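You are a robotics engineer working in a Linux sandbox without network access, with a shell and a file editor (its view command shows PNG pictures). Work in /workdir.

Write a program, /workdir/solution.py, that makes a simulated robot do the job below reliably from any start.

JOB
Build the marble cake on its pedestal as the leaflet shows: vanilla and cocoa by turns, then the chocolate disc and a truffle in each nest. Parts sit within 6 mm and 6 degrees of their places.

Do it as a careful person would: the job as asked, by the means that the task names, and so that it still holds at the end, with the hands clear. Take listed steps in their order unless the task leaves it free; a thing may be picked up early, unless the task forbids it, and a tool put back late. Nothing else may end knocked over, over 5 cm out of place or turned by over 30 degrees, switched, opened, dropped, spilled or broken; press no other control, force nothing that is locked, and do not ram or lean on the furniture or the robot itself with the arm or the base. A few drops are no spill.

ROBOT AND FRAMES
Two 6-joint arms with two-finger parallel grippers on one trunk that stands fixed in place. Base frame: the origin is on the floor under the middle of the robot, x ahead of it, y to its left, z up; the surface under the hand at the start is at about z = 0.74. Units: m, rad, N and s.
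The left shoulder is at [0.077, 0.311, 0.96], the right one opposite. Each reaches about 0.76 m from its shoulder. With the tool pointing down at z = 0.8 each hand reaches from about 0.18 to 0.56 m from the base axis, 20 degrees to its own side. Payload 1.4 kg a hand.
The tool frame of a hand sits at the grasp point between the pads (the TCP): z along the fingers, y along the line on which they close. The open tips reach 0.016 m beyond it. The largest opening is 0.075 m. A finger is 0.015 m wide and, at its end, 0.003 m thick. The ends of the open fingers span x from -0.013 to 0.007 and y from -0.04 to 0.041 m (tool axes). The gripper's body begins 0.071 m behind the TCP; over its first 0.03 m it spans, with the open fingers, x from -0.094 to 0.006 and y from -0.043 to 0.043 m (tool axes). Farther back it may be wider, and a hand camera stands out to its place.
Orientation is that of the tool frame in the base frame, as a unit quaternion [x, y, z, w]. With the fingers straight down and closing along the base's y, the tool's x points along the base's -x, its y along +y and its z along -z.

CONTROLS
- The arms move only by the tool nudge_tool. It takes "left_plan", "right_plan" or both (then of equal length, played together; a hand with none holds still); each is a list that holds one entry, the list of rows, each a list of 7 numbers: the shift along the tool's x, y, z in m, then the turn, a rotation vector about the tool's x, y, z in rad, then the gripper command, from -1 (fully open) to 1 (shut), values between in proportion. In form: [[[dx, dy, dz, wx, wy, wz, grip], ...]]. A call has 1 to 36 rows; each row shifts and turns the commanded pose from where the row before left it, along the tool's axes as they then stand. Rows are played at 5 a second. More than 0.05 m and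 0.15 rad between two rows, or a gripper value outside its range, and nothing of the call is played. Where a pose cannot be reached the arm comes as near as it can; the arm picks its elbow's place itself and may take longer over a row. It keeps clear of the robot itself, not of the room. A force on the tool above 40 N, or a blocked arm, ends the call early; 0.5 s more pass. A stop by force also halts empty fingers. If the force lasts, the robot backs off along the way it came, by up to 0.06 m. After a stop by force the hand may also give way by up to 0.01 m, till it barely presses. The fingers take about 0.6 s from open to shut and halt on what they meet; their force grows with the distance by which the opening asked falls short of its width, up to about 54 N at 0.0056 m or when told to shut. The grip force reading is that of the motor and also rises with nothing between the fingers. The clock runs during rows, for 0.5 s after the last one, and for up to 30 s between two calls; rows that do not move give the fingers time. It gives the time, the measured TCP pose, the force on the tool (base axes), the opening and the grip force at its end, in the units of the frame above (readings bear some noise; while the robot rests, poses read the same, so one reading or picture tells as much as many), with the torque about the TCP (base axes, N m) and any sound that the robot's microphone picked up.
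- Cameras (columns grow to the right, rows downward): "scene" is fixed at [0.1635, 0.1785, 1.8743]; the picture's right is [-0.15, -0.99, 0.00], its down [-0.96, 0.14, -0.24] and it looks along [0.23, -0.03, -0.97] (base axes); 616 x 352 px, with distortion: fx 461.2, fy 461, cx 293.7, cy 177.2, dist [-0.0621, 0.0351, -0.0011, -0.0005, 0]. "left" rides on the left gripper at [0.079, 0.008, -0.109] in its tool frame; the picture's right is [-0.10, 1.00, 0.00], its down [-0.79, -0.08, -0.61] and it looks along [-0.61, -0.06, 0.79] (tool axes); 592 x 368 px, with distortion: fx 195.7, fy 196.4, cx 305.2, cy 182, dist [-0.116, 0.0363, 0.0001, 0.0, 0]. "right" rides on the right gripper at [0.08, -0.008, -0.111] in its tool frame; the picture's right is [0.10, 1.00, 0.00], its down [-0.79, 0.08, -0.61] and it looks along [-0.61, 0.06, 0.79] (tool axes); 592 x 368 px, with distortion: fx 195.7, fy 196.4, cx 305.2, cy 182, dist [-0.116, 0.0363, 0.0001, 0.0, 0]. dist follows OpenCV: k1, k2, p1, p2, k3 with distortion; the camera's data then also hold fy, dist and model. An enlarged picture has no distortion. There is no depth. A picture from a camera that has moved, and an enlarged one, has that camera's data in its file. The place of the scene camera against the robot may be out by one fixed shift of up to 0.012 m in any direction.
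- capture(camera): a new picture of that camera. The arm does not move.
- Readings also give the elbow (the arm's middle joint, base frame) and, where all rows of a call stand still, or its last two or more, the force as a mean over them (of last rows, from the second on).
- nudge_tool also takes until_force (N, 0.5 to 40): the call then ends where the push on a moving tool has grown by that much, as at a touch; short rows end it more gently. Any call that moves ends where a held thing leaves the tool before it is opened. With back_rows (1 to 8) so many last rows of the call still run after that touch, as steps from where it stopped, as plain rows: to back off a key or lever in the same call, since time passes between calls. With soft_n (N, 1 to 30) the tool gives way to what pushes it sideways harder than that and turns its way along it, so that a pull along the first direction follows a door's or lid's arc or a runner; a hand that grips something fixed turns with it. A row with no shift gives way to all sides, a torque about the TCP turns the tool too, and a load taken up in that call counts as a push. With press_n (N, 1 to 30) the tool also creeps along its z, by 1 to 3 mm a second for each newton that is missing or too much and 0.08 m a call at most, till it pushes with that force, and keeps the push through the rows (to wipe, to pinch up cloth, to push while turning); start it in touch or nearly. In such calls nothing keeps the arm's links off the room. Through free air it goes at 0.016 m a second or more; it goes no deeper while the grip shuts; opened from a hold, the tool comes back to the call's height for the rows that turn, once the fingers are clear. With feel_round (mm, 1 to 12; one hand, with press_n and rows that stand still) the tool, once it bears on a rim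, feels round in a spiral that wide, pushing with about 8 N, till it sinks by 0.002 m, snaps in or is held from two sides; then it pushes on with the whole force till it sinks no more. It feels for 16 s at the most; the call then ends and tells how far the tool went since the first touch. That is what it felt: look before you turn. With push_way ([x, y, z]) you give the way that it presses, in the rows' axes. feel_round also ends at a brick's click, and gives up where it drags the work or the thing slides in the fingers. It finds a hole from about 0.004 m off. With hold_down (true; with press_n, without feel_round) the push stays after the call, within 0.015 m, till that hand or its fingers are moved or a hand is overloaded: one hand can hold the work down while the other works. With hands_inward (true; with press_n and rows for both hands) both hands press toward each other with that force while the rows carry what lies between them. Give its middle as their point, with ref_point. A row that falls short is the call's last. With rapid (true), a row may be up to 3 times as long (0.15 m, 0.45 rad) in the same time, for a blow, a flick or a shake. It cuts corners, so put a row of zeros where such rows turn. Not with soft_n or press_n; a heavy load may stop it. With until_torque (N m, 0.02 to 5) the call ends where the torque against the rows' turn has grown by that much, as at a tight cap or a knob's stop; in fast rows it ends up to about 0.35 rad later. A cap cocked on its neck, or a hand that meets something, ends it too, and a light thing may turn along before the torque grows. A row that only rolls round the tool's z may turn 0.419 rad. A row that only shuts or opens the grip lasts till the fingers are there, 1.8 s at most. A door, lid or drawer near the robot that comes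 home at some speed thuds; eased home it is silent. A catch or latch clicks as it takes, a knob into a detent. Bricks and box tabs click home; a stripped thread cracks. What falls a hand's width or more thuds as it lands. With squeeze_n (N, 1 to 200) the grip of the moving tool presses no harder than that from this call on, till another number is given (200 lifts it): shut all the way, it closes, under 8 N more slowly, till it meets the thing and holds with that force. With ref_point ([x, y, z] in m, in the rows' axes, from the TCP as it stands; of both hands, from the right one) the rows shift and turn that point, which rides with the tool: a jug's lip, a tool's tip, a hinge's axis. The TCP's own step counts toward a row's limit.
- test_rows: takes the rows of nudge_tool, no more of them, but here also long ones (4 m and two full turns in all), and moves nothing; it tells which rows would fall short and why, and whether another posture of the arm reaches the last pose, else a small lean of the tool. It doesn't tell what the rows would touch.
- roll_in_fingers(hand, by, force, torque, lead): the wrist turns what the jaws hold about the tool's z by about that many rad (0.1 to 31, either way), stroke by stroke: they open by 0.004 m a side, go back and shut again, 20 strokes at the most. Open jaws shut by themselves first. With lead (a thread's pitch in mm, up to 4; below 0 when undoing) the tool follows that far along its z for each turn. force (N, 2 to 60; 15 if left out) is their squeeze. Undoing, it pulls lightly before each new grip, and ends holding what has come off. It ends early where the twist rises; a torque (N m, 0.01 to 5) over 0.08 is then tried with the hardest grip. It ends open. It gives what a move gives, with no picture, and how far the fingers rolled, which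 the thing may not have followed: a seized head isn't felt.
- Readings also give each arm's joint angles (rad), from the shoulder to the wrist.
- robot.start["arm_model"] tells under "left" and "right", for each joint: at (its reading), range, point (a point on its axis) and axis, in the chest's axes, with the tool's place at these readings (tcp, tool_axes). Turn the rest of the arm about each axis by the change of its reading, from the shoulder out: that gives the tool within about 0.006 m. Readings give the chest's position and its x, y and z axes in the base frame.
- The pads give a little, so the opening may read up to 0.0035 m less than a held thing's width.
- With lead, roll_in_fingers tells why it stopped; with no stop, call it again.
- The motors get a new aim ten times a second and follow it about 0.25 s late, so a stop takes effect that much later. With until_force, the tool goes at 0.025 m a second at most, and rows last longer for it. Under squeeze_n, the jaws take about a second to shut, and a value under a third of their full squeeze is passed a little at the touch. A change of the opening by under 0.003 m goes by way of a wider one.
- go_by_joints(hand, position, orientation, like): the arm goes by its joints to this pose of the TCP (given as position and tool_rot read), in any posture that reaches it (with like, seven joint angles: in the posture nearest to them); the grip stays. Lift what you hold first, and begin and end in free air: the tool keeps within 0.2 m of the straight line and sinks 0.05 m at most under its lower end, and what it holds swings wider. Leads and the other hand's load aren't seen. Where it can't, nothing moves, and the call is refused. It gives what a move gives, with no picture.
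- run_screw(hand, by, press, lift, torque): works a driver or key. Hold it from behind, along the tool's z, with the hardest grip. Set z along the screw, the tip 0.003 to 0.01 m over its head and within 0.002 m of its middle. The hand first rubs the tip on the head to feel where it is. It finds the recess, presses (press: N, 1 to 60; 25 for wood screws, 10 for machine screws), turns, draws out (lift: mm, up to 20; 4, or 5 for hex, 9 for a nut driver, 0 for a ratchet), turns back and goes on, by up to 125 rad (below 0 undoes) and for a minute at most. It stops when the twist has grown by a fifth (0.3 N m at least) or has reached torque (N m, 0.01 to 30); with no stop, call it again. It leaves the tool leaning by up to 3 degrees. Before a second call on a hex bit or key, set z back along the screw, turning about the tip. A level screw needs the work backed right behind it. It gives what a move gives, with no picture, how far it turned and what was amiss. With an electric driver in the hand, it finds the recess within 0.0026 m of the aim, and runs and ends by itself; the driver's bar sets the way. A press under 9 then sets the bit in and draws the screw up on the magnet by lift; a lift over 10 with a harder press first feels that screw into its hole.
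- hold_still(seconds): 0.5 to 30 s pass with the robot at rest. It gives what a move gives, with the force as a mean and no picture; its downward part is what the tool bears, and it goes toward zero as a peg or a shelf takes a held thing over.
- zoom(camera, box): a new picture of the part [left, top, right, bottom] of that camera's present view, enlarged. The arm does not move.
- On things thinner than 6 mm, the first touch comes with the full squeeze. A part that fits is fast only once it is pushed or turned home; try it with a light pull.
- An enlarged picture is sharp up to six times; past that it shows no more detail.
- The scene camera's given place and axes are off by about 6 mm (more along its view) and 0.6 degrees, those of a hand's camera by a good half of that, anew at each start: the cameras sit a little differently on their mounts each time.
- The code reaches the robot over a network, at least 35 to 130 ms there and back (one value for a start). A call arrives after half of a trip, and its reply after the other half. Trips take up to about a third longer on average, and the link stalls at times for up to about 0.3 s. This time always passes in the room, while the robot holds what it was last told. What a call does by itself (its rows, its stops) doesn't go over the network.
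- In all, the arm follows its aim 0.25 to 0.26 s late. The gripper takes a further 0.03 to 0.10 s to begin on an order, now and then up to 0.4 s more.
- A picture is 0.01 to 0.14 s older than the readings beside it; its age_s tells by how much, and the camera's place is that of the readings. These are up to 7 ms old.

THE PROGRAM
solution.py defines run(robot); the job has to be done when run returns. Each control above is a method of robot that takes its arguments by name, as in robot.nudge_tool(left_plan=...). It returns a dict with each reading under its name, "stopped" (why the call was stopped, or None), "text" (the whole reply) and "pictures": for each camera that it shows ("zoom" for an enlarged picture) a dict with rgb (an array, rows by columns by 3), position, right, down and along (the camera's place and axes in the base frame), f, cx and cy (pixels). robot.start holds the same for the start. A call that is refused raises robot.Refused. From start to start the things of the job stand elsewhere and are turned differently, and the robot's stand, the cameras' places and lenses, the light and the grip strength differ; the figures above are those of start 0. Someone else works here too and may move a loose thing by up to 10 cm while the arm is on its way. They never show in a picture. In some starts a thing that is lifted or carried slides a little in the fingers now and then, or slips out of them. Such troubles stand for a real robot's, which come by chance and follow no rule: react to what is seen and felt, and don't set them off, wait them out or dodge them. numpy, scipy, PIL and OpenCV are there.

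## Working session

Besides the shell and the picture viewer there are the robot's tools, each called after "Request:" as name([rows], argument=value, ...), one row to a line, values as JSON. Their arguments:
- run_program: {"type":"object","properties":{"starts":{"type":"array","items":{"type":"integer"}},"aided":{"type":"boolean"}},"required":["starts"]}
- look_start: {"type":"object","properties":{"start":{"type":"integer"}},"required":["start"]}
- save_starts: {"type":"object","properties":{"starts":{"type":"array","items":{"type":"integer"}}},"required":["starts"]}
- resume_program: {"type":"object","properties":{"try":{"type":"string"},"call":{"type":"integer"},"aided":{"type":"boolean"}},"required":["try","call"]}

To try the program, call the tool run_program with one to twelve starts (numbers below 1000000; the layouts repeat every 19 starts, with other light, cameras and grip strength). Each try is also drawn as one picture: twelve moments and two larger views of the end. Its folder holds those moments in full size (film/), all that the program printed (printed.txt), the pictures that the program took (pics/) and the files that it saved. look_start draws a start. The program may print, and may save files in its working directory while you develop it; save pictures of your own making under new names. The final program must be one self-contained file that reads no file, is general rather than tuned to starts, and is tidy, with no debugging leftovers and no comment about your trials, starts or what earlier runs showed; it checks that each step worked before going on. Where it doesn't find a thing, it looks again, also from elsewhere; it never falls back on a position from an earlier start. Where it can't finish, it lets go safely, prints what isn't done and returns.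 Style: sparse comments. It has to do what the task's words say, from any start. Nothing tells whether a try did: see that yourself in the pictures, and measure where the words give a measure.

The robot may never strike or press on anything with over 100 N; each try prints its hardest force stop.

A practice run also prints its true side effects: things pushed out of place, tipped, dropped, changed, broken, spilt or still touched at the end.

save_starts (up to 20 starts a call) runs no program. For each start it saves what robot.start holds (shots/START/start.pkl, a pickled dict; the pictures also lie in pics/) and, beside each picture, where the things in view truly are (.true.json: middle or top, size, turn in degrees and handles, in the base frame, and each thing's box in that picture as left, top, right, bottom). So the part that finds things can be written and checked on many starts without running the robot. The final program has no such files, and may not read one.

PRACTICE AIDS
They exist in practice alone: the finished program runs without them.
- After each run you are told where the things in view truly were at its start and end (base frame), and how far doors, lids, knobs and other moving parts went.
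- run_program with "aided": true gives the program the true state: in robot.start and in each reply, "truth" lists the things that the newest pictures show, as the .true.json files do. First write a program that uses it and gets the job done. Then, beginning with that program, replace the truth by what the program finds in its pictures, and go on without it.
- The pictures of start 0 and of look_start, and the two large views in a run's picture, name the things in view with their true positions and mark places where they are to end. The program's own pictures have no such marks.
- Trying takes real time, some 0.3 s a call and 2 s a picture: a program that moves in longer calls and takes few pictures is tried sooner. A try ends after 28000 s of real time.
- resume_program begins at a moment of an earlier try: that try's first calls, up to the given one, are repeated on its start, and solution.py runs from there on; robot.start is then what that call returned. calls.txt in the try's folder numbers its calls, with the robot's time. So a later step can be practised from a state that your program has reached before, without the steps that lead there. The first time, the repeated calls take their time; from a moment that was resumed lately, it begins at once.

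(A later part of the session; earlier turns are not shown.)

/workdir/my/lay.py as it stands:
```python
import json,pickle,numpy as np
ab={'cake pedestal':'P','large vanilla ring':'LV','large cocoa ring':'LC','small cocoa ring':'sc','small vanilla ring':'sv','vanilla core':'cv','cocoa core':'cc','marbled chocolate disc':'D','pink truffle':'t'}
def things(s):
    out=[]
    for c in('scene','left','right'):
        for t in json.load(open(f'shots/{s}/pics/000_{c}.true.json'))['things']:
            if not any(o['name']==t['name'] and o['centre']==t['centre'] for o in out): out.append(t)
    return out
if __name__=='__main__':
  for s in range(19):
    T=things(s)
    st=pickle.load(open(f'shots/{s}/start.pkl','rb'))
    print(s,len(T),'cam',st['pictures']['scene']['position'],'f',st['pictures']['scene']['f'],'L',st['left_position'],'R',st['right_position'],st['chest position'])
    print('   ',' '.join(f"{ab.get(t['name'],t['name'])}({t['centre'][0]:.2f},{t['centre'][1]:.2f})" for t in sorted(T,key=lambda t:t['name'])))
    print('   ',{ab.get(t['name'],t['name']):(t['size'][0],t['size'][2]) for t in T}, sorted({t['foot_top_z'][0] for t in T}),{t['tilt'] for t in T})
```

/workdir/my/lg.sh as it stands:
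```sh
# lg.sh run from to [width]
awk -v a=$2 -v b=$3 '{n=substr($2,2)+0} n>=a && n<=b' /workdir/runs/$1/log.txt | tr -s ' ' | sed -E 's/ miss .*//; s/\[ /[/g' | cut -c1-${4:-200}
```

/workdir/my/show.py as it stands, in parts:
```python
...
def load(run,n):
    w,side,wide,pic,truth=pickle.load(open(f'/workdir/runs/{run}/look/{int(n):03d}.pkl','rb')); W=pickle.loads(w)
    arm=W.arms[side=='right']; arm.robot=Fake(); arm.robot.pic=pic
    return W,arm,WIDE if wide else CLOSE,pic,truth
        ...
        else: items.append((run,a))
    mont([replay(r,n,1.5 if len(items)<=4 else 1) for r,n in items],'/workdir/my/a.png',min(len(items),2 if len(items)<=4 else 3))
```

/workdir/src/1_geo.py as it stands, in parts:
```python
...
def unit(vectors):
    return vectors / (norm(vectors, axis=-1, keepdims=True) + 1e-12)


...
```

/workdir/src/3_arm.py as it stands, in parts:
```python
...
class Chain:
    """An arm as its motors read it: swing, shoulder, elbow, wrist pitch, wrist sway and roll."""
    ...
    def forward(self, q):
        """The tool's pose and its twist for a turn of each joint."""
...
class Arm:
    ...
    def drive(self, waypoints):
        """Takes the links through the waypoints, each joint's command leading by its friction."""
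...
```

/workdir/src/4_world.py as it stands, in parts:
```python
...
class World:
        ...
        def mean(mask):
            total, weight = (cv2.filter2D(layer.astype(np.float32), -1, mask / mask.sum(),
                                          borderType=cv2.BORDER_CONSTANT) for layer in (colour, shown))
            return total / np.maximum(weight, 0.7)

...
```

```bash
cd /workdir; python - <<'E'
import sys; sys.path.insert(0,'my')
from lay import *
for s in range(19):
    T=things(s)
    print(s,len(T),' '.join(f"{ab.get(t['name'],t['name'])}{'_' if t['foot_top_z'][0]<.742 and 'ped' not in t['name'] else ''}({t['centre'][0]*100:.0f},{t['centre'][1]*100:.0f})" for t in sorted(T,key=lambda t:ab.get(t['name'],t['name']))))
E
sh my/lg.sh 008_start34 190 200 200; sh my/lg.sh 008_start34 303 309 200;  sh my/lg.sh 008_start23 112 122 200; sh my/lg.sh 008_start23 295 302 200
```

```text
0 16 D(49,47) LC(33,46) LV(33,62) LV(48,62) P(41,26) cc_(50,-26) cv(43,-3) cv_(39,-22) sc(31,8) sc(43,8) sv(32,-11) t(52,8) t(52,4) t(52,-1) t(50,-7) t(50,-15)
1 16 D(51,41) LC(36,42) LV(36,57) LV(52,57) P(48,20) cc(42,-9) cv_(34,18) cv_(52,-25) sc(36,2) sc(48,2) sv_(35,-29) t(55,4) t(57,-1) t(57,-6) t(57,-12) t(57,-17)
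2 16 D(46,36) LC(31,36) LV(31,52) LV(46,52) P(43,17) cc_(49,-34) cv_(27,16) cv_(29,-30) sc(31,-2) sc(43,-10) sv(31,-14) t(52,-0) t(52,-6) t(52,-11) t(52,-17) t(53,-21)
3 16 D(41,42) LC(26,43) LV(27,59) LV(43,57) P(36,20) cc(41,-11) cv_(29,-26) cv(30,-18) sc(26,2) sc(38,2) sv(26,-10) t(47,5) t(47,-1) t(47,-6) t(47,-12) t(47,-17)
4 16 D(54,37) LC(39,37) LV(39,52) LV(54,52) P(44,18) cc_(55,-36) cv_(40,-33) cv(38,-24) sc(36,-2) sc(48,-2) sv(36,-14) t(57,-0) t(57,-6) t(57,-11) t(57,-17) t_(58,-28)
5 16 D(43,37) LC(27,36) LV(26,52) LV(42,52) P(31,15) cc_(42,-33) cv(41,-12) cv_(34,-34) sc(26,-2) sc(38,-2) sv(26,-14) t(47,-0) t(49,-5) t(47,-11) t(47,-17) t(45,-23)
6 16 D(42,38) LC(26,37) LV(26,53) LV(41,53) P(38,16) cc_(27,-30) cv(31,-16) cv(38,-21) sc(26,-2) sc(38,-2) sv_(43,-33) t(46,-2) t(47,-6) t(47,-11) t(48,-16) t(47,-22)
7 16 D(49,36) LC(34,36) LV(33,51) LV(48,52) P(43,16) cc_(34,-35) cv(41,-12) cv_(52,-31) sc(31,-2) sc(43,-2) sv(31,-16) t(52,-0) t(54,-7) t(52,-11) t(52,-17) t(51,-24)
8 16 D(43,37) LC(27,38) LV(28,54) LV(44,53) P(36,17) cc(26,-23) cv(40,-14) cv_(44,-31) sc(26,-2) sc(38,-2) sv(26,-14) t(45,-1) t(47,-6) t(47,-11) t(47,-17) t(47,-22)
9 16 D(42,43) LC(26,42) LV(26,58) LV(41,59) P(38,22) cc(38,-16) cv(38,-8) cv_(45,-25) sc(26,2) sc(38,2) sv(27,-13) t(47,5) t(47,-1) t(47,-6) t(47,-12) t(47,-17)
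10 16 D(54,40) LC(39,40) LV(39,56) LV(54,56) P(47,22) cc_(47,-25) cv(35,-18) cv(47,-15) sc(36,2) sc(46,4) sv(36,-10) t(57,5) t(57,-2) t(57,-6) t(57,-12) t(57,-20)
11 16 D(48,48) LC(32,47) LV(31,62) LV(47,63) P(42,26) cc_(49,-20) cv(46,-8) cv(34,-3) sc(31,8) sc(43,8) sv_(35,-25) t(52,10) t(52,4) t(52,-1) t(52,-7) t(52,-12)
12 16 D(48,45) LC(33,45) LV(33,61) LV(48,61) P(43,26) cc(42,-7) cv_(50,-20) cv_(40,-20) sc(31,8) sc(42,5) sv(31,-4) t(52,10) t(52,4) t(52,-1) t(52,-7) t(53,-14)
13 16 D(47,46) LC(31,47) LV(32,63) LV(48,62) P(42,27) cc(40,-12) cv(45,-4) cv_(46,-27) sc(31,8) sc(43,8) sv(31,-4) t(51,8) t(51,3) t(53,-2) t(51,-7) t(52,-14)
14 16 D(42,42) LC(27,41) LV(26,57) LV(42,57) P(38,20) cc(36,-13) cv_(24,-25) cv_(33,-25) sc(26,2) sc(38,2) sv(26,-10) t(47,5) t(50,0) t(47,-6) t(48,-16) t_(46,-24)
15 16 D(54,41) LC(38,41) LV(38,57) LV(54,56) P(48,20) cc(51,-8) cv_(31,18) cv(37,-18) sc(36,2) sc(48,2) sv_(45,-28) t(57,5) t(57,-1) t(58,-5) t(58,-13) t(57,-17)
16 16 D(48,40) LC(33,40) LV(33,56) LV(48,56) P(43,20) cc(46,-19) cv_(46,-29) cv_(37,-32) sc(31,2) sc(43,2) sv(31,-10) t(52,4) t(52,-1) t(52,-6) t(52,-12) t(52,-17)
17 16 D(44,36) LC(28,36) LV(28,51) LV(44,51) P(37,16) cc_(28,-31) cv_(36,-35) cv(41,-12) sc(26,-2) sc(38,-2) sv(26,-14) t(47,-0) t(49,-7) t(47,-11) t(47,-17) t(47,-22)
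18 16 D(47,47) LC(31,48) LV(33,64) LV(48,62) P(43,26) cc_(52,-20) cv(42,-5) cv_(40,-24) sc(31,8) sc(43,8) sv(31,-4) t(52,10) t(52,4) t(52,-1) t(52,-7) t(52,-12)
 250.4 #190 adj [1.3 -0.8 0.6 -2.3 -3.7 14.1] -> [-1.7 0.6 -2.6 -1.8 5.7 7.3] want [0. 0. 4. 0. 0. -11.]
 250.4 #191 look l W 0.1s [0.1 0.2 -0.3 0.7 0. 0.7] hold [0.1 0. -0. -0.8 1. 0.2] H:.97/.97/31 P0:.81/.80/93 D1:.99/.99/148 Lc3:.94/.94/122 Lv4:.81/.81/37 sv6:.89/.89/27 sc7:1.00/1.00/134 t11:1.00/1.0
 251.7 #192 adj [-1.6 1.1 -2.6 1. 7.5 7. ] -> [-1.4 1.1 -2.8 0.2 6.8 17. ] want [0. 0. -6. 0. 0. 13.]
 252.6 #193 adj [-1.4 1.1 -2.8 0.2 6.8 17. ] -> [-1. 0.9 -1.2 -0.1 2.7 3.3] want [-3. -9. 0. 0. 0. -14.]
 253.6 #194 adj [-1. 0.9 -1.2 -0.1 2.7 3.3] -> [-1.3 0.4 -1.6 0.3 5. 13.2] want [0. 0. -4. 0. 0. 13.]
 254.6 #195 adj [-1.3 0.4 -1.6 0.3 5. 13.2] -> [-0.2 -0. -0.8 -2.6 1. 13.6] want [0. 0. -4. 0. 0. 0.]
 254.6 #196 look l W 0.1s [0.1 -0.1 0. -0.1 -0.2 0. ] hold [-0. 0. -0.1 -0.5 0.5 0.1] H:1.00/1.00/32 P0:.80/.80/95 D1:.99/.99/148 Lc3:.96/.96/122 Lv4:.76/.76/37 sv6:.78/.78/32 sc7:1.00/1.00/134 t11:1.
 256.2 #197 adj [0. 0.1 8.9 -0.8 0.9 16.4] -> [1.9 -0.8 3.2 -2.8 -8.5 13.3] want [0. 0. 36. -42. 0. 0.]
 256.2 #197 SETBACK the core (cocoa) caught on the rim
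 259.2 #199 glide [-3.3 0.5 -1.9 2.2 7.9 -0.2] open 0.042
 259.2 #199 PLACE left [473.6 210.7 807.8]
 260.4 #200 travel l [469.9 212.1 889.8] err [-1.3 1.5 -1. -1.2 -4.1 0.1] q [-0.21, 0.68, 1.02, -1.85, -0.03, -0.02] open 0.042
 389.4 #303 look l W 0.1s [-0.4 0. -0.6 1.2 2.1 -0.5] P0:.84/.84/77 D1:.98/.97/170 Lv2:.89/.89/128 Lc3:.10/.10/20 Lv4:1.00/1.00/27 sc7:.84/.84/70 cv10:1.00/1.00/41 t11:1.00/1.00/80 t13:.99/.99/84 t14:
 389.4 #303 PLACED cv10 (array([-0.6, 0.5, -0.2]), 3)
 389.4 #303 grasp l D1 0.34 0.2 0.1s
 389.4 #303 PICK left D1 [529.8 414.6 743.1] 3
 389.4 #303 grasp l D1 0.34 0.2 0.1s
 392.9 #304 travel l [525.6 414.6 817. ] err [-3.9 2.2 -5.2 -1. 11. 0.3] q [0.24, 0.92, 0.89, -2.04, -0.06, -0.17] open 0.04
 392.9 #305 look l W 0.1s [0.3 -0.8 0.5 -1.6 -0.8 -1.1] P0:.84/.84/45 D1:.91/.90/266
 392.9 #305 grasp l D1 0.34 0.2 0.1s
 394.7 #306 adj [-3.3 1.5 12.5 -1.4 9.7 0.4] -> [-2.3 0.4 -4. -3.1 16.4 -3.6] want [-5. 27. 0. -29. 0. 0.]
 395.7 #307 adj [-2.3 0.4 -4. -3.1 16.4 -3.6] -> [7.5 1.7 6.2 1.4 -9.1 12.1] want [0. 0. -16. 11. 0. 18.]
 395.7 #308 look l W 0.1s [-0.1 0.4 0.1 0.5 0.1 -0. ] P0:.91/.91/22 D1:.93/.91/268
 395.7 #308 SETBACK the disc (chocolate) is not where it was
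 397.8 #309 glide [-0.2 0.2 -3. -1.6 6.7 1.4] open 0.04
 397.8 #309 grasp l D1 0.34 0.2 0.1s
 397.8 #309 PICK left D1 [529.7 414.5 743.1] 2
 397.8 #309 grasp l D1 0.34 0.2 0.1s
 140.7 #112 look l W 0.1s [-0. -0.1 -0. -0.1 0.1 -0.2] hold [-0.2 0.1 -0.1 -1.8 -0.7 0.2] H:1.00/1.00/52 P0:.77/.77/30 sv6:1.00/1.00/24 sc7:.91/.91/34
 140.7 #112 PLACE left [439.5 175.9 778.9]
 144.0 #113 travel l [435. 177.2 860.7] err [-1.7 2.4 -4.2 2.9 7.2 10.6] q [-0.29, 0.66, 1.19, -1.91, -0.04, -0.01] open 0.0418
 144.0 #114 look l W 0.1s [-0.1 0. -0.2 0.2 0.3 0.4] hold [0. -0. -0.1 -0.1 0.8 0. ] H:1.00/1.00/36 P0:.91/.91/115 D1:.99/.99/172 Lv2:.99/.99/129 Lc3:1.00/1.00/52 sc5:.97/.97/59 sc7:.92/.92/128 t14:1.
 145.7 #115 adj [-2. 3.6 12. 5.1 8.7 11.5] -> [1. 1.6 1. 4.5 10.5 10.2] want [-7. 29. 0. -27. 0. 0.]
 146.7 #116 adj [1. 1.6 1. 4.5 10.5 10.2] -> [0.8 1.1 0.9 4.9 10.4 8.3] want [-5. 0. 0. 0. 0. 0.]
 147.6 #117 adj [0.8 1.1 0.9 4.9 10.4 8.3] -> [0.4 0.4 0.8 3.4 13.1 -5.9] want [-4. 0. 0. 0. 0. -7.]
 147.6 #118 look l W 0.1s [0.1 0.5 0.1 0.8 -0.3 1.3] hold [0. -0. -0. -0.3 0.8 0.1] H:1.00/1.00/31 P0:.94/.93/110 D1:.99/.98/160 Lv2:.99/.99/127 Lc3:1.00/1.00/41 sc5:.95/.95/57 sc7:.98/.98/107
 149.3 #119 adj [0.5 1.2 10.2 6.5 10.4 -3.7] -> [1.6 -0.9 3.7 0.9 -0. -11.6] want [-3. 0. 42. -54. 0. 0.]
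 149.3 #119 SETBACK the core (vanilla) caught on the rim
 152.2 #121 glide [1.1 0.3 -0.5 2.2 -3.5 1.3] open 0.0418
 152.2 #121 PLACE left [439.4 175.8 779.1]
 153.4 #122 travel l [434.9 177.1 860.8] err [-1.7 0.4 -4.7 5. 8.4 -2.9] q [-0.29, 0.66, 1.18, -1.91, -0.05, -0.02] open 0.0418
 374.6 #295 adj [-0.3 -6.1 19.2 -12.9 -3.9 -10.9] -> [1. -1.1 2. -13. -1.4 1.7] want [10. 25. 36. -49. 0. 0.]
 374.6 #296 look l C 0.1s [-0.1 -0.1 -0.1 -0.1 0. -0.1] cv10:1.00/1.00/82 t14:1.00/1.00/16
 376.2 #297 adj [1.2 -0.6 14.7 -10.1 -1.5 1.2] -> [-0.1 -0.9 0.4 -3.7 10.5 9.7] want [0. 34. 0. -20. 0. 7.]
 377.2 #298 adj [-0.1 -0.9 2.4 -3.7 10.5 9.7] -> [0.7 -0.7 2.1 -3.3 8.9 -8.5] want [0. 0. 10. -12. 0. -16.]
 378.2 #299 adj [0.7 -0.7 2.1 -3.3 8.9 -8.5] -> [1.5 -1.7 1.4 -6.2 0.8 -12. ] want [0. 0. 9. -9. 0. 0.]
 379.1 #300 adj [1.5 -1.7 1.4 -6.2 0.8 -12. ] -> [-1. 1.3 -1.6 -1. 9. -10.6] want [0. 0. 6. 0. 0. 0.]
 380.1 #301 adj [-1. 1.3 -1.6 -1. 9. -10.6] -> [2.7 -3.8 2. -12.9 -2.9 -3. ] want [0. 0. -6. 0. 0. 8.]
 380.1 #301 SETBACK the fingers did not get round the core (vanilla)
 382.1 #302 glide [0.1 1.8 -2. 6.2 5. -4. ] open 0.0568
 382.1 #302 grasp l cv10 1.71 0.1 0.2s
 382.1 #302 PICK left cv10 [371.1 -5.1 743.2] 2
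 382.1 #302 grasp l cv10 1.71 0.1 0.2s
```

```bash
cd /workdir; cat > my/fr.py <<'E'
import pickle,glob,sys,numpy as np
np.set_printoptions(precision=1,suppress=True,linewidth=200)
def drives(run):
    f=open(f'/workdir/runs/{run}/drive.pkl','rb'); out=[]
    while 1:
        try: out.append(pickle.load(f))
        except EOFError: return out
if __name__=='__main__':
    import matplotlib; matplotlib.use('Agg'); import matplotlib.pyplot as plt
E
python -c "import matplotlib" ; python - <<'E'
import sys; sys.path.insert(0,'/workdir/my')
from fr import *
for run,a,b in (('008_start34',304,307),('008_start23',295,301)):
  for d in drives(run):
    if a<=d['n']<=b: print(d['n'],'want',1e3*(d['w'][-1]-d['links']),'dq',1e3*(d['q1']-d['q']),'lead',1e3*d['lead'],'->',1e3*d['lead1'],'slack',1e3*d['slack'][:,1:4].T.ravel())
for run in ('008_start20','008_start23','008_start29','008_start34','008_start37','008_start40'):
  for side in ('left','right'):
    D=[d for d in drives(run) if d['side']==side]
    s=''
    for j in range(6):
        for sg in (-1,1):
            x=np.array([d['lead1'][j] for d in D if sg*(d['q1']-d['q'])[j]>.002 and sg*(d['w'][-1]-(d['w'][-2] if len(d['w'])>1 else d['links']))[j]>0])*1e3
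            s+=f'{np.median(x):5.1f}±{x.std():3.1f} ' if len(x) else '     -    '
        s+='|'
    print(run[4:],side[0],len(D),s)
E
```

```text
304 want [ 454.5  239.6  -44.2 -254.6  -28.4 -155.7] dq [ 461.2  246.9  -30.5 -262.6  -27.6 -163.3] lead [ -3.3 -43.2 -11.7  12.5 -12.5   8.8] -> [ -0.8  28.8 -33.  -11.6 -14.1  -8.1] slack [36.  32.7 19.3 16.4 17.2 16.8]
306 want [ -4.5  27.4   0.  -28.9   0.    0. ] dq [ -4.8  32.5   6.7 -32.2   0.7  -0.8] lead [ -0.9  29.2 -32.8 -11.2 -15.3  -9.2] -> [ -9.4  25.2 -20.4 -10.8  -7.6  -4.2] slack [36.  30.3 27.5 16.4 13.8 16.8]
307 want [  0.    0.  -16.4  11.3   0.   17.6] dq [ -0.5   1.7 -45.5  18.8   1.5  19.3] lead [ -9.4  25.2 -20.4 -10.8  -7.6  -4.2] -> [-3.8 11.9  1.6 11.5 -8.4 18.9] slack [36.  27.2 27.5 16.4 12.  16.8]
295 want [ 10.2  24.9  36.1 -48.9   0.    0. ] dq [ 12.5  17.1  41.5 -56.3  -1.2   1. ] lead [  2.3  19.3  16.3 -14.7  -4.6  12.3] -> [ 9.2 27.8  7.8 -8.7 -2.3  5.1] slack [30.8 19.9 23.3 13.1 16.2 20.1]
297 want [  0.   34.    0.  -19.9   0.    7. ] dq [ -1.   34.3  -2.4 -19.2  -2.3  10. ] lead [  8.4  26.5   9.2 -10.4  -3.9   6.4] -> [  5.7  24.3   7.4 -12.7  -1.2  10.1] slack [30.8 24.6 23.3  9.9 11.7 20.1]
298 want [  0.    0.   10.2 -12.1   0.  -15.8] dq [ -0.3   0.7  -1.3  -0.7  -0.1 -21.2] lead [  5.7  24.3   7.4 -12.7  -1.2  10.1] -> [  5.1  11.5  21.5 -23.7  -1.  -17.8] slack [30.8 24.4 23.3  9.9 12.3 20.1]
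299 want [ 0.   0.   9.  -8.9  0.   0. ] dq [ -1.4  -1.5   5.5 -11.6   2.7  -1.1] lead [  5.1  11.5  21.5 -23.7  -1.  -17.8] -> [  6.1  13.   14.4 -11.3  -3.7  -8.3] slack [30.8 24.4 23.3 10.9 14.  20.1]
300 want [0.  0.  6.4 0.  0.  0. ] dq [ 0.7 -0.2 14.  -3.6 -1.5 -0.1] lead [  6.1  13.   14.4 -11.3  -3.7  -8.3] -> [ 4.1 12.4  5.4 -2.6 -2.  -8.1] slack [30.8 24.4 23.3 13.  12.4 20.1]
301 want [ 0.   0.  -5.7  0.   0.   7.7] dq [ -1.2   0.6 -18.7   0.6   0.3  11.7] lead [ 4.1 12.4  5.4 -2.6 -2.  -8.1] -> [  5.2  11.6 -10.7  -3.1  -2.3   9.6] slack [30.8 24.4 23.3  8.4 12.4 20.1]
start20 l 75   0.2±4.7   6.6±3.3 |-28.0±5.6  23.7±6.4 |-25.1±13.1  10.8±4.5 |-11.3±5.7  17.3±8.3 | -7.0±6.5  13.8±3.6 |-14.4±4.0  10.5±3.6 |
start20 r 31  -3.6±3.4  -0.9±3.4 |-23.3±4.7  19.2±4.9 |-20.2±8.5  12.4±5.7 |-12.6±5.0  12.0±4.9 | -6.8±3.2   7.3±3.7 | -9.6±4.1  12.1±2.8 |
start23 l 236  -0.8±4.0   8.2±3.0 |-28.2±7.6  21.8±5.6 |-18.7±9.1  12.3±7.2 |-15.6±5.7  17.7±4.9 | -7.4±4.1   9.2±3.4 |-17.3±4.9  11.5±2.8 |
start23 r 122  -6.6±2.6  -1.6±3.1 |-29.4±7.5  23.3±4.8 |-17.2±5.1  15.6±5.7 |-16.5±4.9  11.5±4.8 | -7.7±3.1   9.2±4.6 |-12.0±6.1  17.5±3.5 |
start29 l 215  -3.7±3.3   7.0±3.5 |-30.9±8.2  21.3±5.2 |-17.1±8.5  19.4±7.3 |-17.5±5.8  13.1±6.0 |-11.0±6.5   8.2±5.5 |-11.5±3.1  10.9±3.3 |
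start29 r 110  -8.8±4.1   4.4±3.6 |-24.4±7.3  22.7±7.9 |-17.0±9.4  11.7±8.3 |-12.3±8.8  11.3±5.1 | -7.9±3.1   9.9±3.9 |-13.8±3.1  15.3±3.6 |
start34 l 236  -8.2±3.5   2.7±3.4 |-32.2±7.3  25.3±6.2 |-21.8±11.4  11.1±8.9 |-14.1±6.2  17.0±6.7 |-11.6±2.6  14.9±4.5 |-11.4±3.6  20.4±5.2 |
start34 r 94  -8.2±3.6   3.5±4.9 |-29.3±6.8  23.5±5.4 |-24.2±8.3  13.8±7.3 |-16.5±5.4  19.8±6.8 |-13.3±3.0  12.7±2.9 |-15.5±4.3  16.8±4.1 |
start37 l 206  -6.6±3.8   5.5±3.3 |-32.1±5.8  19.0±5.2 |-23.7±8.1  13.2±6.7 |-10.6±5.5  18.7±4.8 |-11.9±8.6  11.6±3.7 |-10.9±2.9  11.4±3.3 |
start37 r 65  -4.3±2.5   6.6±4.1 |-36.0±7.1  17.4±5.8 | -8.8±9.9  24.5±9.6 |-20.8±7.4   9.5±5.1 |-11.5±3.9  10.6±6.3 |-14.9±3.1   7.6±4.2 |
start40 l 131  -4.2±3.6   4.6±2.8 |-28.7±7.2  18.6±6.2 |-14.4±9.1  15.6±6.9 |-20.8±6.2  12.5±5.1 |-11.9±4.5  10.1±3.9 |-13.2±3.6  13.0±4.2 |
start40 r 56  -7.5±4.1   4.9±3.9 |-33.2±8.0  27.0±6.7 |-18.9±9.5   6.3±7.3 |-11.5±5.7  15.8±7.9 |-11.8±3.6  16.0±3.1 |-15.0±5.7  15.8±5.3 |Traceback (most recent call last):
  File "<string>", line 1, in <module>
    import matplotlib
ModuleNotFoundError: No module named 'matplotlib'
```

```bash
cd /workdir; sed -i '/^if __name__/,$d' my/fr.py; python - <<'E'
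import sys; sys.path.insert(0,'/workdir/my')
from fr import *
import cv2
W,H=420,260
im=np.full((4*H,4*W,3),255,np.uint8)
for r,run in enumerate(('008_start23','008_start29','008_start34','008_start37')):
    D=[d for d in drives(run) if d['side']=='left']
    for j in range(4):
        qs=np.array([d['q1'][j] for d in D]); lo,hi=np.percentile(qs,1),np.percentile(qs,99)
        cv2.line(im,(j*W,r*H+H//2),(j*W+W,r*H+H//2),(200,200,200)); cv2.rectangle(im,(j*W,r*H),(j*W+W,r*H+H),(0,0,0))
        cv2.putText(im,f'j{j} {lo:.2f}..{hi:.2f}',(j*W+5,r*H+15),0,.5,(0,0,0))
        for d in D:
            dq=(d['q1']-d['q'])[j]; last=(d['w'][-1]-(d['w'][-2] if len(d['w'])>1 else d['links']))[j]
            if abs(last)<1e-4: continue
            x=int(j*W+10+(d['q1'][j]-lo)/(hi-lo)*(W-20)); y=int(r*H+H/2-d['lead1'][j]*1e3*(6 if j==0 else 2.4))
            big=abs(last)>.02
            col=((0,0,255) if last>0 else (255,0,0)) if abs(dq)>.003 else (0,160,0)
            cv2.circle(im,(x,y),3 if big else 2,col,1 if big else -1)
cv2.imwrite('my/a.png',im)
E
```

```text
(no output)
```

View /workdir/my/a.png

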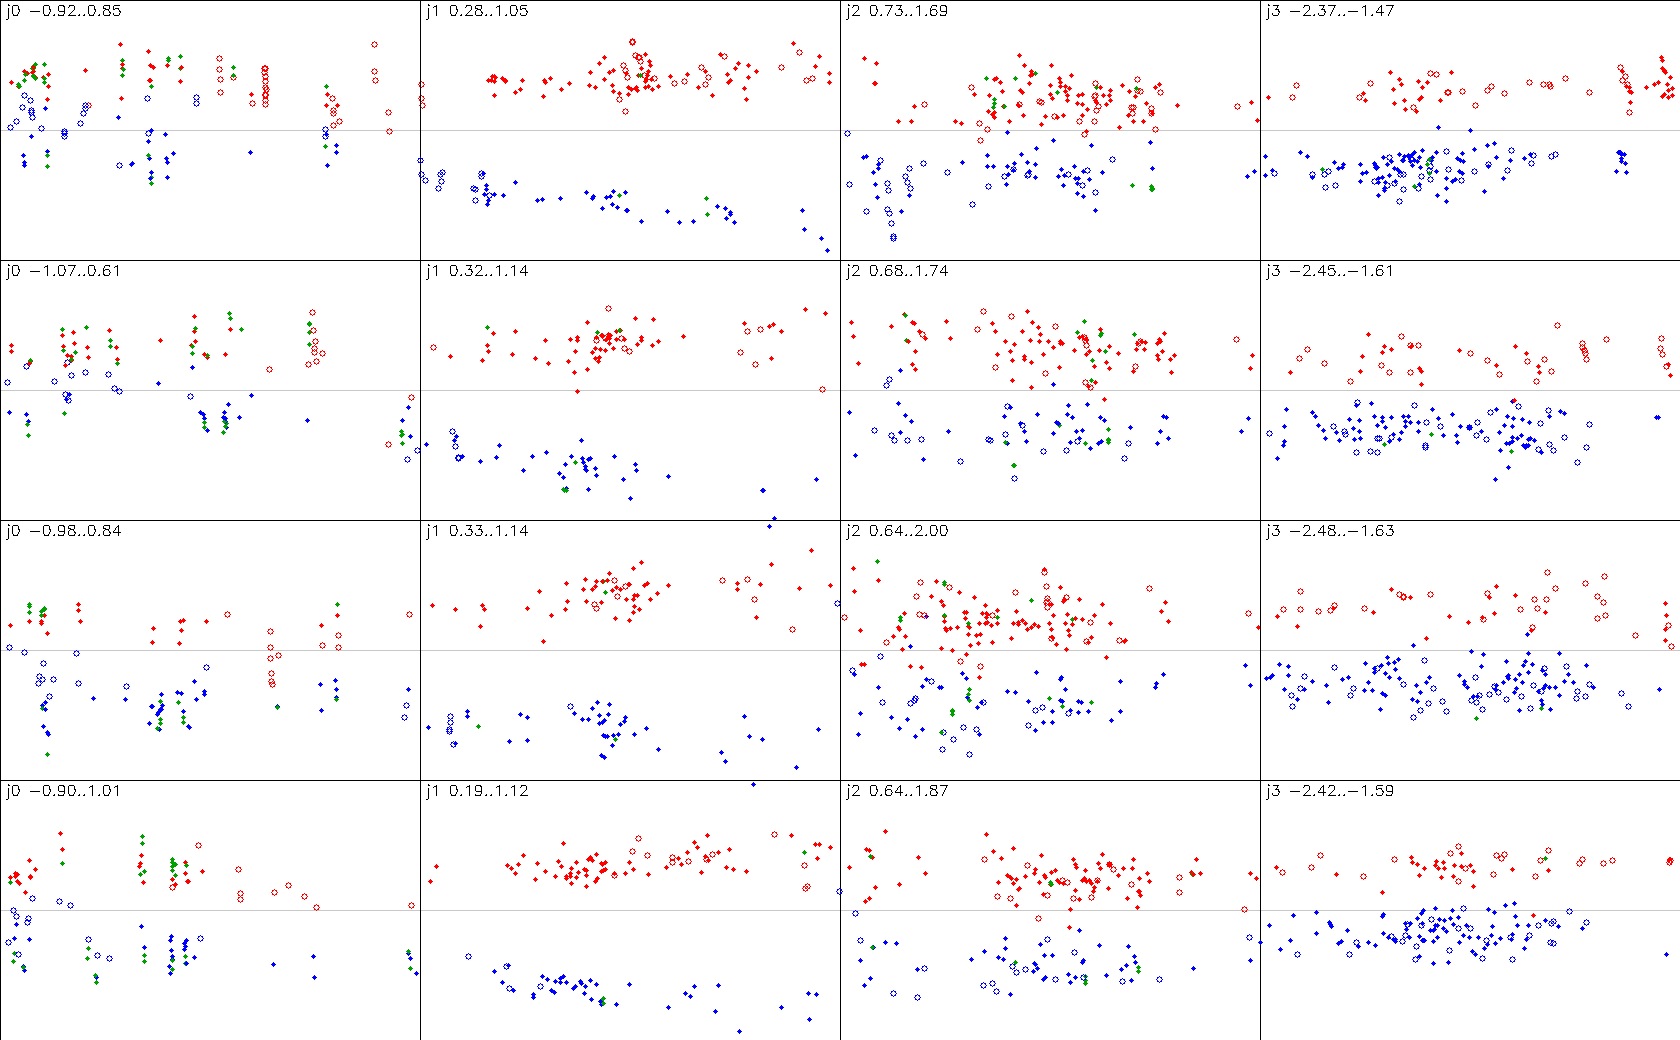

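```bash
cd /workdir; python - <<'E'
import sys; sys.path.insert(0,'/workdir/my')
from fr import *
runs=('008_start20','008_start23','008_start29','008_start34','008_start37','008_start40')
DD={(r,s):[d for d in drives(r) if d['side']==s] for r in runs for s in ('left','right')}
fr=np.arange(2,900,.5)
for j in range(6):
    P=np.zeros(len(fr)); pairs=[]; 
    for k,D in DD.items():
        q=[];y=[];sg=[];n=[]
        for i,d in enumerate(D):
            dq=(d['q1']-d['q'])[j]; last=(d['w'][-1]-(d['w'][-2] if len(d['w'])>1 else d['links']))[j]
            if abs(last)>1e-4 and abs(dq)>.003: q.append(d['q1'][j]); y.append(d['lead1'][j]); sg.append(np.sign(last)); n.append(i)
        q,y,sg,n=map(np.array,(q,y,sg,n))
        for s in(-1,1): y[sg==s]-=y[sg==s].mean()
        y/=y.std()
        P+=abs(np.exp(1j*np.outer(fr,q))@y)**2/len(y)
        a,b=np.triu_indices(len(q),1); pairs.append(np.c_[abs(q[a]-q[b]),y[a]*y[b],sg[a]*sg[b],n[b]-n[a]])
    p=np.vstack(pairs); i=np.argsort(-P)[:3]
    print(j,'peaks',fr[i],P[i],'mean',P.mean().round(1))
    for s in (1,-1):
        print('   sgn',s,'by dq',[round(p[(p[:,2]==s)&(p[:,3]>12)&(p[:,0]>=a)&(p[:,0]<b),1].mean(),2) for a,b in ((0,.003),(.003,.01),(.01,.02),(.02,.04),(.04,.08),(.08,.2))],'by lag',[round(p[(p[:,2]==s)&(p[:,3]>=a)&(p[:,3]<b),1].mean(),2) for a,b in ((1,2),(2,3),(3,5),(5,9),(9,20))])
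E
```

```text
0 peaks [ 72.5 165.5  72. ] [44.4 44.  43.7] mean 15.7
   sgn 1 by dq [np.float64(0.47), np.float64(0.24), np.float64(-0.02), np.float64(0.04), np.float64(0.07), np.float64(0.0)] by lag [np.float64(0.31), np.float64(0.2), np.float64(0.11), np.float64(0.1), np.float64(0.07)]
   sgn -1 by dq [np.float64(0.05), np.float64(0.1), np.float64(0.04), np.float64(0.03), np.float64(-0.03), np.float64(0.01)] by lag [np.float64(0.22), np.float64(0.1), np.float64(0.15), np.float64(-0.02), np.float64(0.04)]
1 peaks [161.  160.5 104. ] [29.6 29.5 29.4] mean 13.7
   sgn 1 by dq [np.float64(0.29), np.float64(0.21), np.float64(0.09), np.float64(0.02), np.float64(0.11), np.float64(0.11)] by lag [np.float64(0.23), np.float64(0.32), np.float64(0.12), np.float64(-0.03), np.float64(0.07)]
   sgn -1 by dq [np.float64(-0.17), np.float64(-0.12), np.float64(-0.16), np.float64(-0.08), np.float64(-0.11), np.float64(-0.17)] by lag [np.float64(0.18), np.float64(0.06), np.float64(-0.06), np.float64(-0.08), np.float64(0.03)]
2 peaks [54.5 55.  65.5] [33.2 32.8 32.6] mean 13.7
   sgn 1 by dq [np.float64(0.13), np.float64(0.1), np.float64(-0.02), np.float64(-0.03), np.float64(-0.02), np.float64(-0.04)] by lag [np.float64(0.21), np.float64(0.17), np.float64(0.05), np.float64(0.03), np.float64(0.04)]
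   sgn -1 by dq [np.float64(0.06), np.float64(0.04), np.float64(-0.01), np.float64(-0.05), np.float64(-0.02), np.float64(-0.01)] by lag [np.float64(0.14), np.float64(0.19), np.float64(0.13), np.float64(0.03), np.float64(0.01)]
3 peaks [131.5 132.  131. ] [29.9 29.7 29.3] mean 12.8
   sgn 1 by dq [np.float64(0.04), np.float64(-0.0), np.float64(-0.03), np.float64(-0.03), np.float64(-0.03), np.float64(-0.02)] by lag [np.float64(0.24), np.float64(0.2), np.float64(0.13), np.float64(0.04), np.float64(0.06)]
   sgn -1 by dq [np.float64(-0.05), np.float64(0.03), np.float64(0.03), np.float64(-0.0), np.float64(0.02), np.float64(-0.0)] by lag [np.float64(0.06), np.float64(0.12), np.float64(0.06), np.float64(0.04), np.float64(0.04)]
4 peaks [121.  120.5 121.5] [43.8 43.8 43.8] mean 15.3
   sgn 1 by dq [np.float64(0.02), np.float64(-0.04), np.float64(-0.28), np.float64(-0.2), np.float64(0.0), np.float64(-0.21)] by lag [np.float64(0.14), np.float64(0.28), np.float64(0.31), np.float64(0.34), np.float64(0.16)]
   sgn -1 by dq [np.float64(0.12), np.float64(0.16), np.float64(0.11), np.float64(-0.13), np.float64(0.03), np.float64(0.14)] by lag [np.float64(-0.26), np.float64(-0.31), np.float64(-0.17), np.float64(-0.25), np.float64(-0.2)]
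5 peaks [159.  158.5 159.5] [32.  31.9 31.3] mean 13.5
   sgn 1 by dq [np.float64(0.02), np.float64(0.04), np.float64(-0.06), np.float64(-0.09), np.float64(-0.07), np.float64(-0.02)] by lag [np.float64(0.21), np.float64(0.16), np.float64(0.1), np.float64(0.08), np.float64(0.03)]
   sgn -1 by dq [np.float64(-0.05), np.float64(0.02), np.float64(-0.01), np.float64(-0.04), np.float64(0.05), np.float64(0.01)] by lag [np.float64(0.03), np.float64(-0.01), np.float64(0.02), np.float64(0.03), np.float64(0.02)]
```

```bash
cd /workdir; python - <<'E'
import sys; sys.path.insert(0,'/workdir/my')
from fr import *
import cv2
runs=('008_start20','008_start23','008_start29','008_start34','008_start37','008_start40')
DD={(r,s):[d for d in drives(r) if d['side']==s] for r in runs for s in ('left','right')}
W,H=520,440; im=np.full((2*H,3*W,3),255,np.uint8)
for j in range(6):
    X=[];Y=[]; k=(18 if j==0 else 7)*1e3; ox,oy=(j%3)*W+100,(j//3)*H+H-50
    cv2.line(im,(ox-100,oy),(ox+W-100,oy),(150,150,150)); cv2.line(im,(ox,oy+50),(ox,oy-H+50),(150,150,150)); cv2.line(im,(ox,oy),(ox+380,oy-380),(150,150,150))
    for t in range(1,6): cv2.circle(im,(int(ox+t*.01*k),oy),2,(0,0,0),-1) if t*.01*k<W-100 else 0
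    for key,D in DD.items():
        R=[]
        for i,d in enumerate(D):
            dq=(d['q1']-d['q'])[j]; last=(d['w'][-1]-(d['w'][-2] if len(d['w'])>1 else d['links']))[j]
            if abs(last)>1e-4:
                s=np.sign(last); R.append((s,s*dq,s*d['lead1'][j],s*d['lead'][j],abs(last),len(d['w']),d['q1'][1],np.sum(abs(d['w'][-1]-d['links'])>1e-4)))
        R=np.array(R)
        for s,dq,l1,l0,v,n,q1,m in R:
            mean=R[(R[:,0]==s)&(R[:,1]>.003),2].mean()
            if n<=2 and (dq+l1-mean)*k<W-100: cv2.circle(im,(int(ox+(dq+l1-mean)*k),int(oy-dq*k)),2,(0,0,255) if l0<0 else (255,0,0),-1)
            if dq>.003: X.append([1,l0<0 and n<=2,min(v,.03)/.01,n>2,n>7,q1-.7,s*(q1-.7),m==1]); Y.append(l1-mean)
    X=np.array(X,float);Y=np.array(Y); c=np.linalg.lstsq(X,Y,rcond=None)[0]; print(j,1e3*c,round(1e3*Y.std(),1),round(1e3*(Y-X@c).std(),1))
cv2.imwrite('my/a.png',im)
E
```

```text
0 [ 2.1 -0.9 -1.  -0.3 -0.7 -2.5 -1.6  0.2] 3.5 3.1
1 [-0.4  0.8  0.6  0.7 -1.4 14.  -4.3 -2. ] 6.4 5.4
2 [-1.2 -3.7  1.6 -0.3 -1.7  0.3  3.9  0.2] 8.3 8.0
3 [-1.9 -1.3  1.8 -1.3 -0.4  0.1  0.5 -1.5] 6.0 5.8
4 [ 3.6 -2.   1.4 -3.7 -1.   0.9 -0.3  0.9] 3.9 3.5
5 [-0.9 -0.2  1.8 -0.5 -1.2  0.   0.9 -0. ] 3.8 3.3
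```

View /workdir/my/a.png

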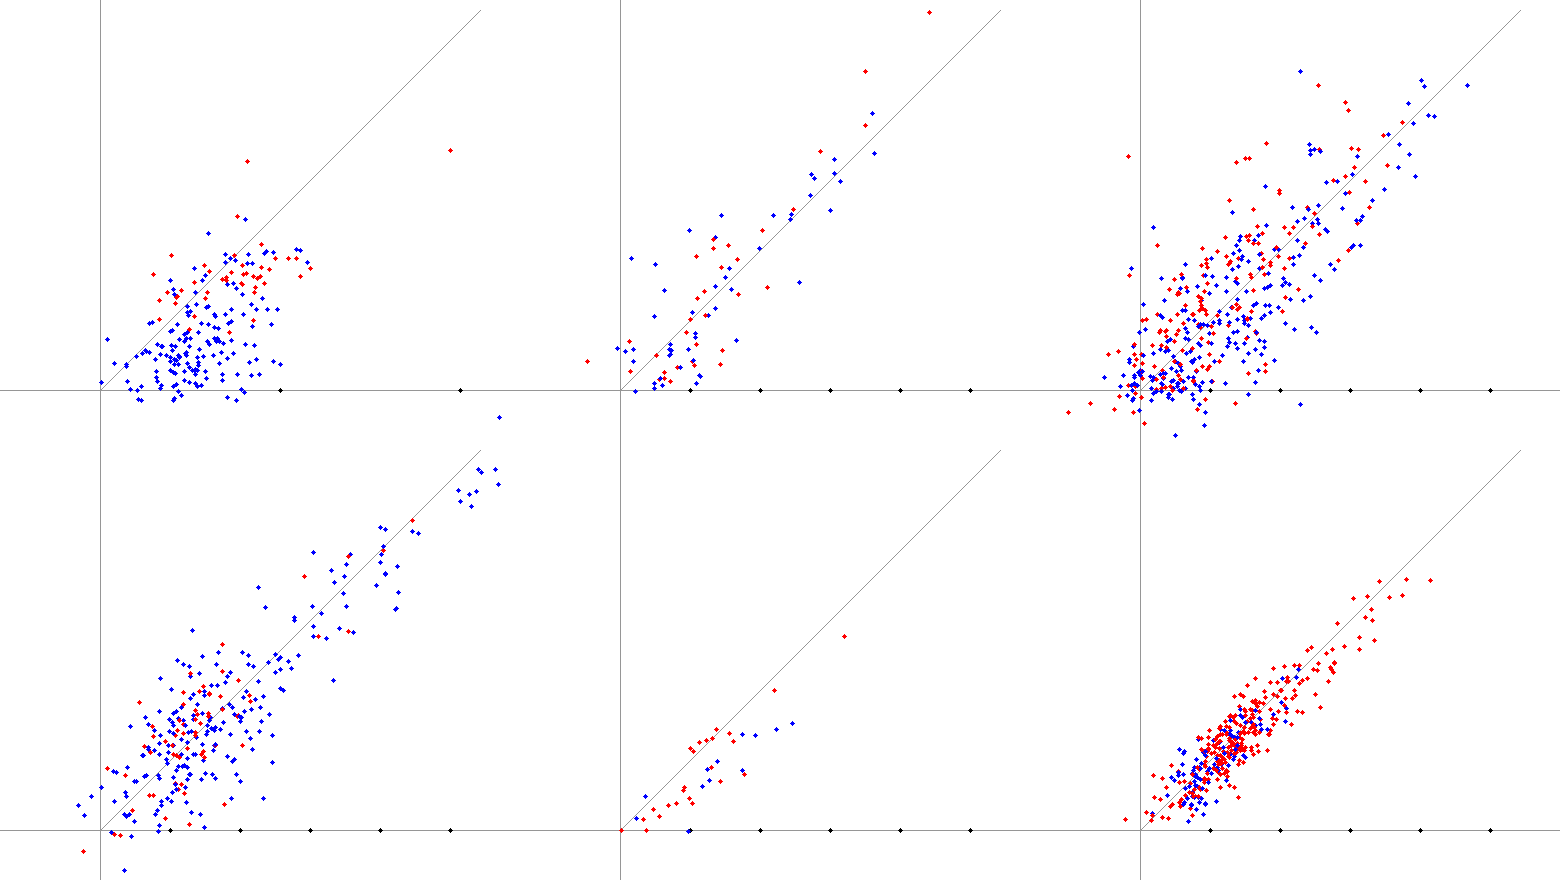

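```bash
cd /workdir; python - <<'E'
import sys; sys.path.insert(0,'/workdir/my')
from fr import *
np.set_printoptions(precision=2)
runs=('008_start20','008_start23','008_start29','008_start34','008_start37','008_start40')
DD={(r,s):[d for d in drives(r) if d['side']==s] for r in runs for s in ('left','right')}
A=[];F=[]
for key,D in DD.items():
    S=np.array([np.sign(np.round(d['w'][-1]-(d['w'][-2] if len(d['w'])>1 else d['links']),4))*(abs(d['q1']-d['q'])>.003) for d in D]); L=np.array([d['lead1'] for d in D])
    R=np.full(L.shape,np.nan)
    for j in range(6):
        for s in(-1,1):
            m=S[:,j]==s
            if m.sum()>2: R[m,j]=L[m,j]-L[m,j].mean()
    A.append(R)
A=np.vstack(A)
print(np.array([[np.nanmean(A[:,i]*A[:,j])/np.nanstd(A[:,i])/np.nanstd(A[:,j]) for j in range(6)] for i in range(6)]))
# torque reading vs lead
sys.path.insert(0,'/workdir'); from cake import *
import pickle
st=pickle.load(open('/workdir/shots/15/start.pkl','rb')); ch=Chain(st,'left')
D=DD['008_start34','left']
T=np.array([ch.forward(d['q1'])[1].T@np.r_[d['r']['left_force'],d['r']['left_ft_torque']] for d in D]); L=np.array([d['lead1'] for d in D])
print(np.corrcoef(T.T,L.T)[:6,6:]); print([np.polyfit(L[:,j],T[:,j],1) for j in range(6)])
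for d,t in zip(D,T):
    if 296<=d['n']<=316: print(d['n'],1e3*d['lead1'][1:4],t[1:4],1e3*(d['q1']-d['q'])[1:4], 'joints allow' in d['r']['text'])
print(D[100]['r']['text'])
E
```

```text
[[ 1.   -0.01 -0.    0.    0.12 -0.54]
 [-0.01  1.   -0.6   0.44 -0.13  0.05]
 [-0.   -0.6   1.   -0.83  0.05  0.04]
 [ 0.    0.44 -0.83  1.    0.01 -0.03]
 [ 0.12 -0.13  0.05  0.01  1.    0.18]
 [-0.54  0.05  0.04 -0.03  0.18  1.  ]]
[[-0.25 -0.08  0.04 -0.03 -0.04 -0.08]
 [ 0.01 -0.27 -0.65  0.58 -0.1   0.15]
 [ 0.08  0.24 -0.67  0.42 -0.09  0.09]
 [ 0.11  0.51 -0.53  0.21 -0.05  0.04]
 [-0.21 -0.12 -0.07  0.07 -0.2  -0.05]
 [ 0.12  0.14  0.02 -0.05 -0.19 -0.56]]
[array([-12.78,  -0.04]), array([-5.55, -0.01]), array([-22.91,  -0.04]), array([6.78, 0.01]), array([-2.36, -0.01]), array([-1.98,  0.01])]
297 [-17.25   8.89 -10.22] [-0.27 -0.74 -0.58] [  0.01  34.3  -39.3 ] True
298 [-18.84  23.87 -24.88] [-0.35 -0.54 -0.32] [  1.6   33.66 -39.38] True
299 [-17.46  15.66 -16.08] [-0.7  -1.01 -0.6 ] [  0.21  14.9  -15.32] True
302 [-43.9  -13.19  13.21] [ 0.43  0.23 -0.05] [  -3.4  -114.64  121.99] True
304 [ 28.76 -33.04 -11.59] [0.49 0.98 0.8 ] [ 246.91  -30.51 -262.56] True
306 [ 25.19 -20.45 -10.77] [0.52 1.32 1.13] [ 32.52   6.67 -32.16] True
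307 [11.93  1.61 11.49] [0.15 0.67 0.64] [  1.69 -45.54  18.76] True
309 [-46.55  -2.6    9.56] [0.75 0.63 0.25] [ -28.02 -101.97  134.  ] True
310 [-42.84  14.81 -18.81] [-1.2  -1.61 -1.05] [  -7.03  134.44 -112.05] True
312 [ 27.72  -6.87 -14.46] [0.22 0.93 0.88] [ 32.62  14.6  -31.5 ] True
313 [ 12.56 -15.26 -10.88] [0.54 1.26 1.07] [ 1.2  -4.3   3.33] True
315 [ 13.48  28.35 -21.42] [-0.32 -0.35 -0.18] [  37.34   49.97 -104.83] True
316 [ 4.83 14.05  4.68] [-0.06  0.47  0.53] [  4.72 -33.33  18.23] True
time: 307.3
left_position: [0.4427, 0.0094, 0.7802]
left_tool_rot: [0.471, 0.879, -0.035, 0.066]
left_force: [0.2, -0.4, 0.3]
left_ft_torque: [0.05, -0.02, -0.08]
left_opening: 0.0344
left_grip_force: 0.0
left_joint angles: [0.661, 1.028, 0.0, 1.073, 0.899, 1.525, -0.318]
left_elbow: [0.2527, 0.1498, 1.096]
right_position: [0.3595, -0.3677, 0.9474]
right_tool_rot: [0.083, 0.996, -0.005, -0.028]
right_force: [1.4, -0.4, -1.7]
right_ft_torque: [-0.01, -0.03, -0.04]
right_opening: 0.0512
right_grip_force: 0.1
right_joint angles: [-0.208, 0.361, 0.0, 1.538, 1.299, 1.587, -0.042]
right_elbow: [0.1694, -0.3245, 1.2051]
left joints allow a turn about the tool's z of: [1.745, -2.443]
chest position: [-0.0001, -0.0002, 0.9601]
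chest axes: [[1.0, 0.0, 0.0], [0.0, 1.0, 0.0], [0.0, 0.0, 1.0]]
```

```bash
cd /workdir; python - <<'E'
import sys; sys.path.insert(0,'/workdir/my')
from fr import *
sys.path.insert(0,'/workdir'); from cake import *
import pickle
np.set_printoptions(precision=2)
st=pickle.load(open('/workdir/shots/15/start.pkl','rb'))
runs=('008_start20','008_start23','008_start29','008_start34','008_start37','008_start40')
DD={(r,s):[d for d in drives(r) if d['side']==s] for r in runs for s in ('left','right')}
W,H=780,420; im=np.full((2*H,2*W,3),255,np.uint8)
for i in range(4):
    ox,oy=(i%2)*W+W//2,(i//2)*H+H//2
    cv2.line(im,(ox-W//2,oy),(ox+W//2,oy),(170,170,170)); cv2.line(im,(ox,oy-H//2),(ox,oy+H//2),(170,170,170))
    for t in range(-7,8): cv2.circle(im,(ox+50*t,oy),2,(0,0,0),-1); 
def pt(i,x,y,c):
    if abs(x)<7.7 and abs(y)<4: cv2.circle(im,(int((i%2)*W+W//2+50*x),int((i//2)*H+H//2-50*y)),2,c,-1)
for key,D in DD.items():
    ch=Chain(st,key[1])
    S=np.array([np.sign(np.round(d['w'][-1]-(d['w'][-2] if len(d['w'])>1 else d['links']),4))*(abs(d['q1']-d['q'])>.002) for d in D]); L=np.array([d['lead1'] for d in D])
    R=np.full(L.shape,np.nan)
    for j in range(6):
        for s in(-1,1):
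            m=S[:,j]==s
            if m.sum()>2: R[m,j]=L[m,j]-L[m,j].mean()
    for d,r,s in zip(D,R,S):
        a0,a1=d['q']+d['lead'],d['q1']+d['lead1']
        if len(d['w'])>1: a0=a1-(d['w'][-1]-d['w'][-2])
        T,J=ch.forward(a1); step=rz(-a1[0])@(T-ch.forward(a0)[0])[:3,3]*1e3; Ji=inv(J)
        out=rz(a1[0])
        c=(0,0,255) if len(d['w'])>1 else (255,0,0)
        if np.isfinite(r[2]):
            g=Ji[2,:3]; pt(0,(out@step)@unit(g),1e3*r[2]/norm(g),c); pt(2,norm(step)/2-7,1e3*r[2]/norm(g),c)
        if np.isfinite(r[0]):
            g=Ji[0,:3]; pt(1,step[1],1e3*r[0]/norm(g),c); pt(3,norm(step)/2-7,1e3*r[0]/norm(g),c)
cv2.imwrite('my/a.png',im)
E
```

```text
(no output)
```

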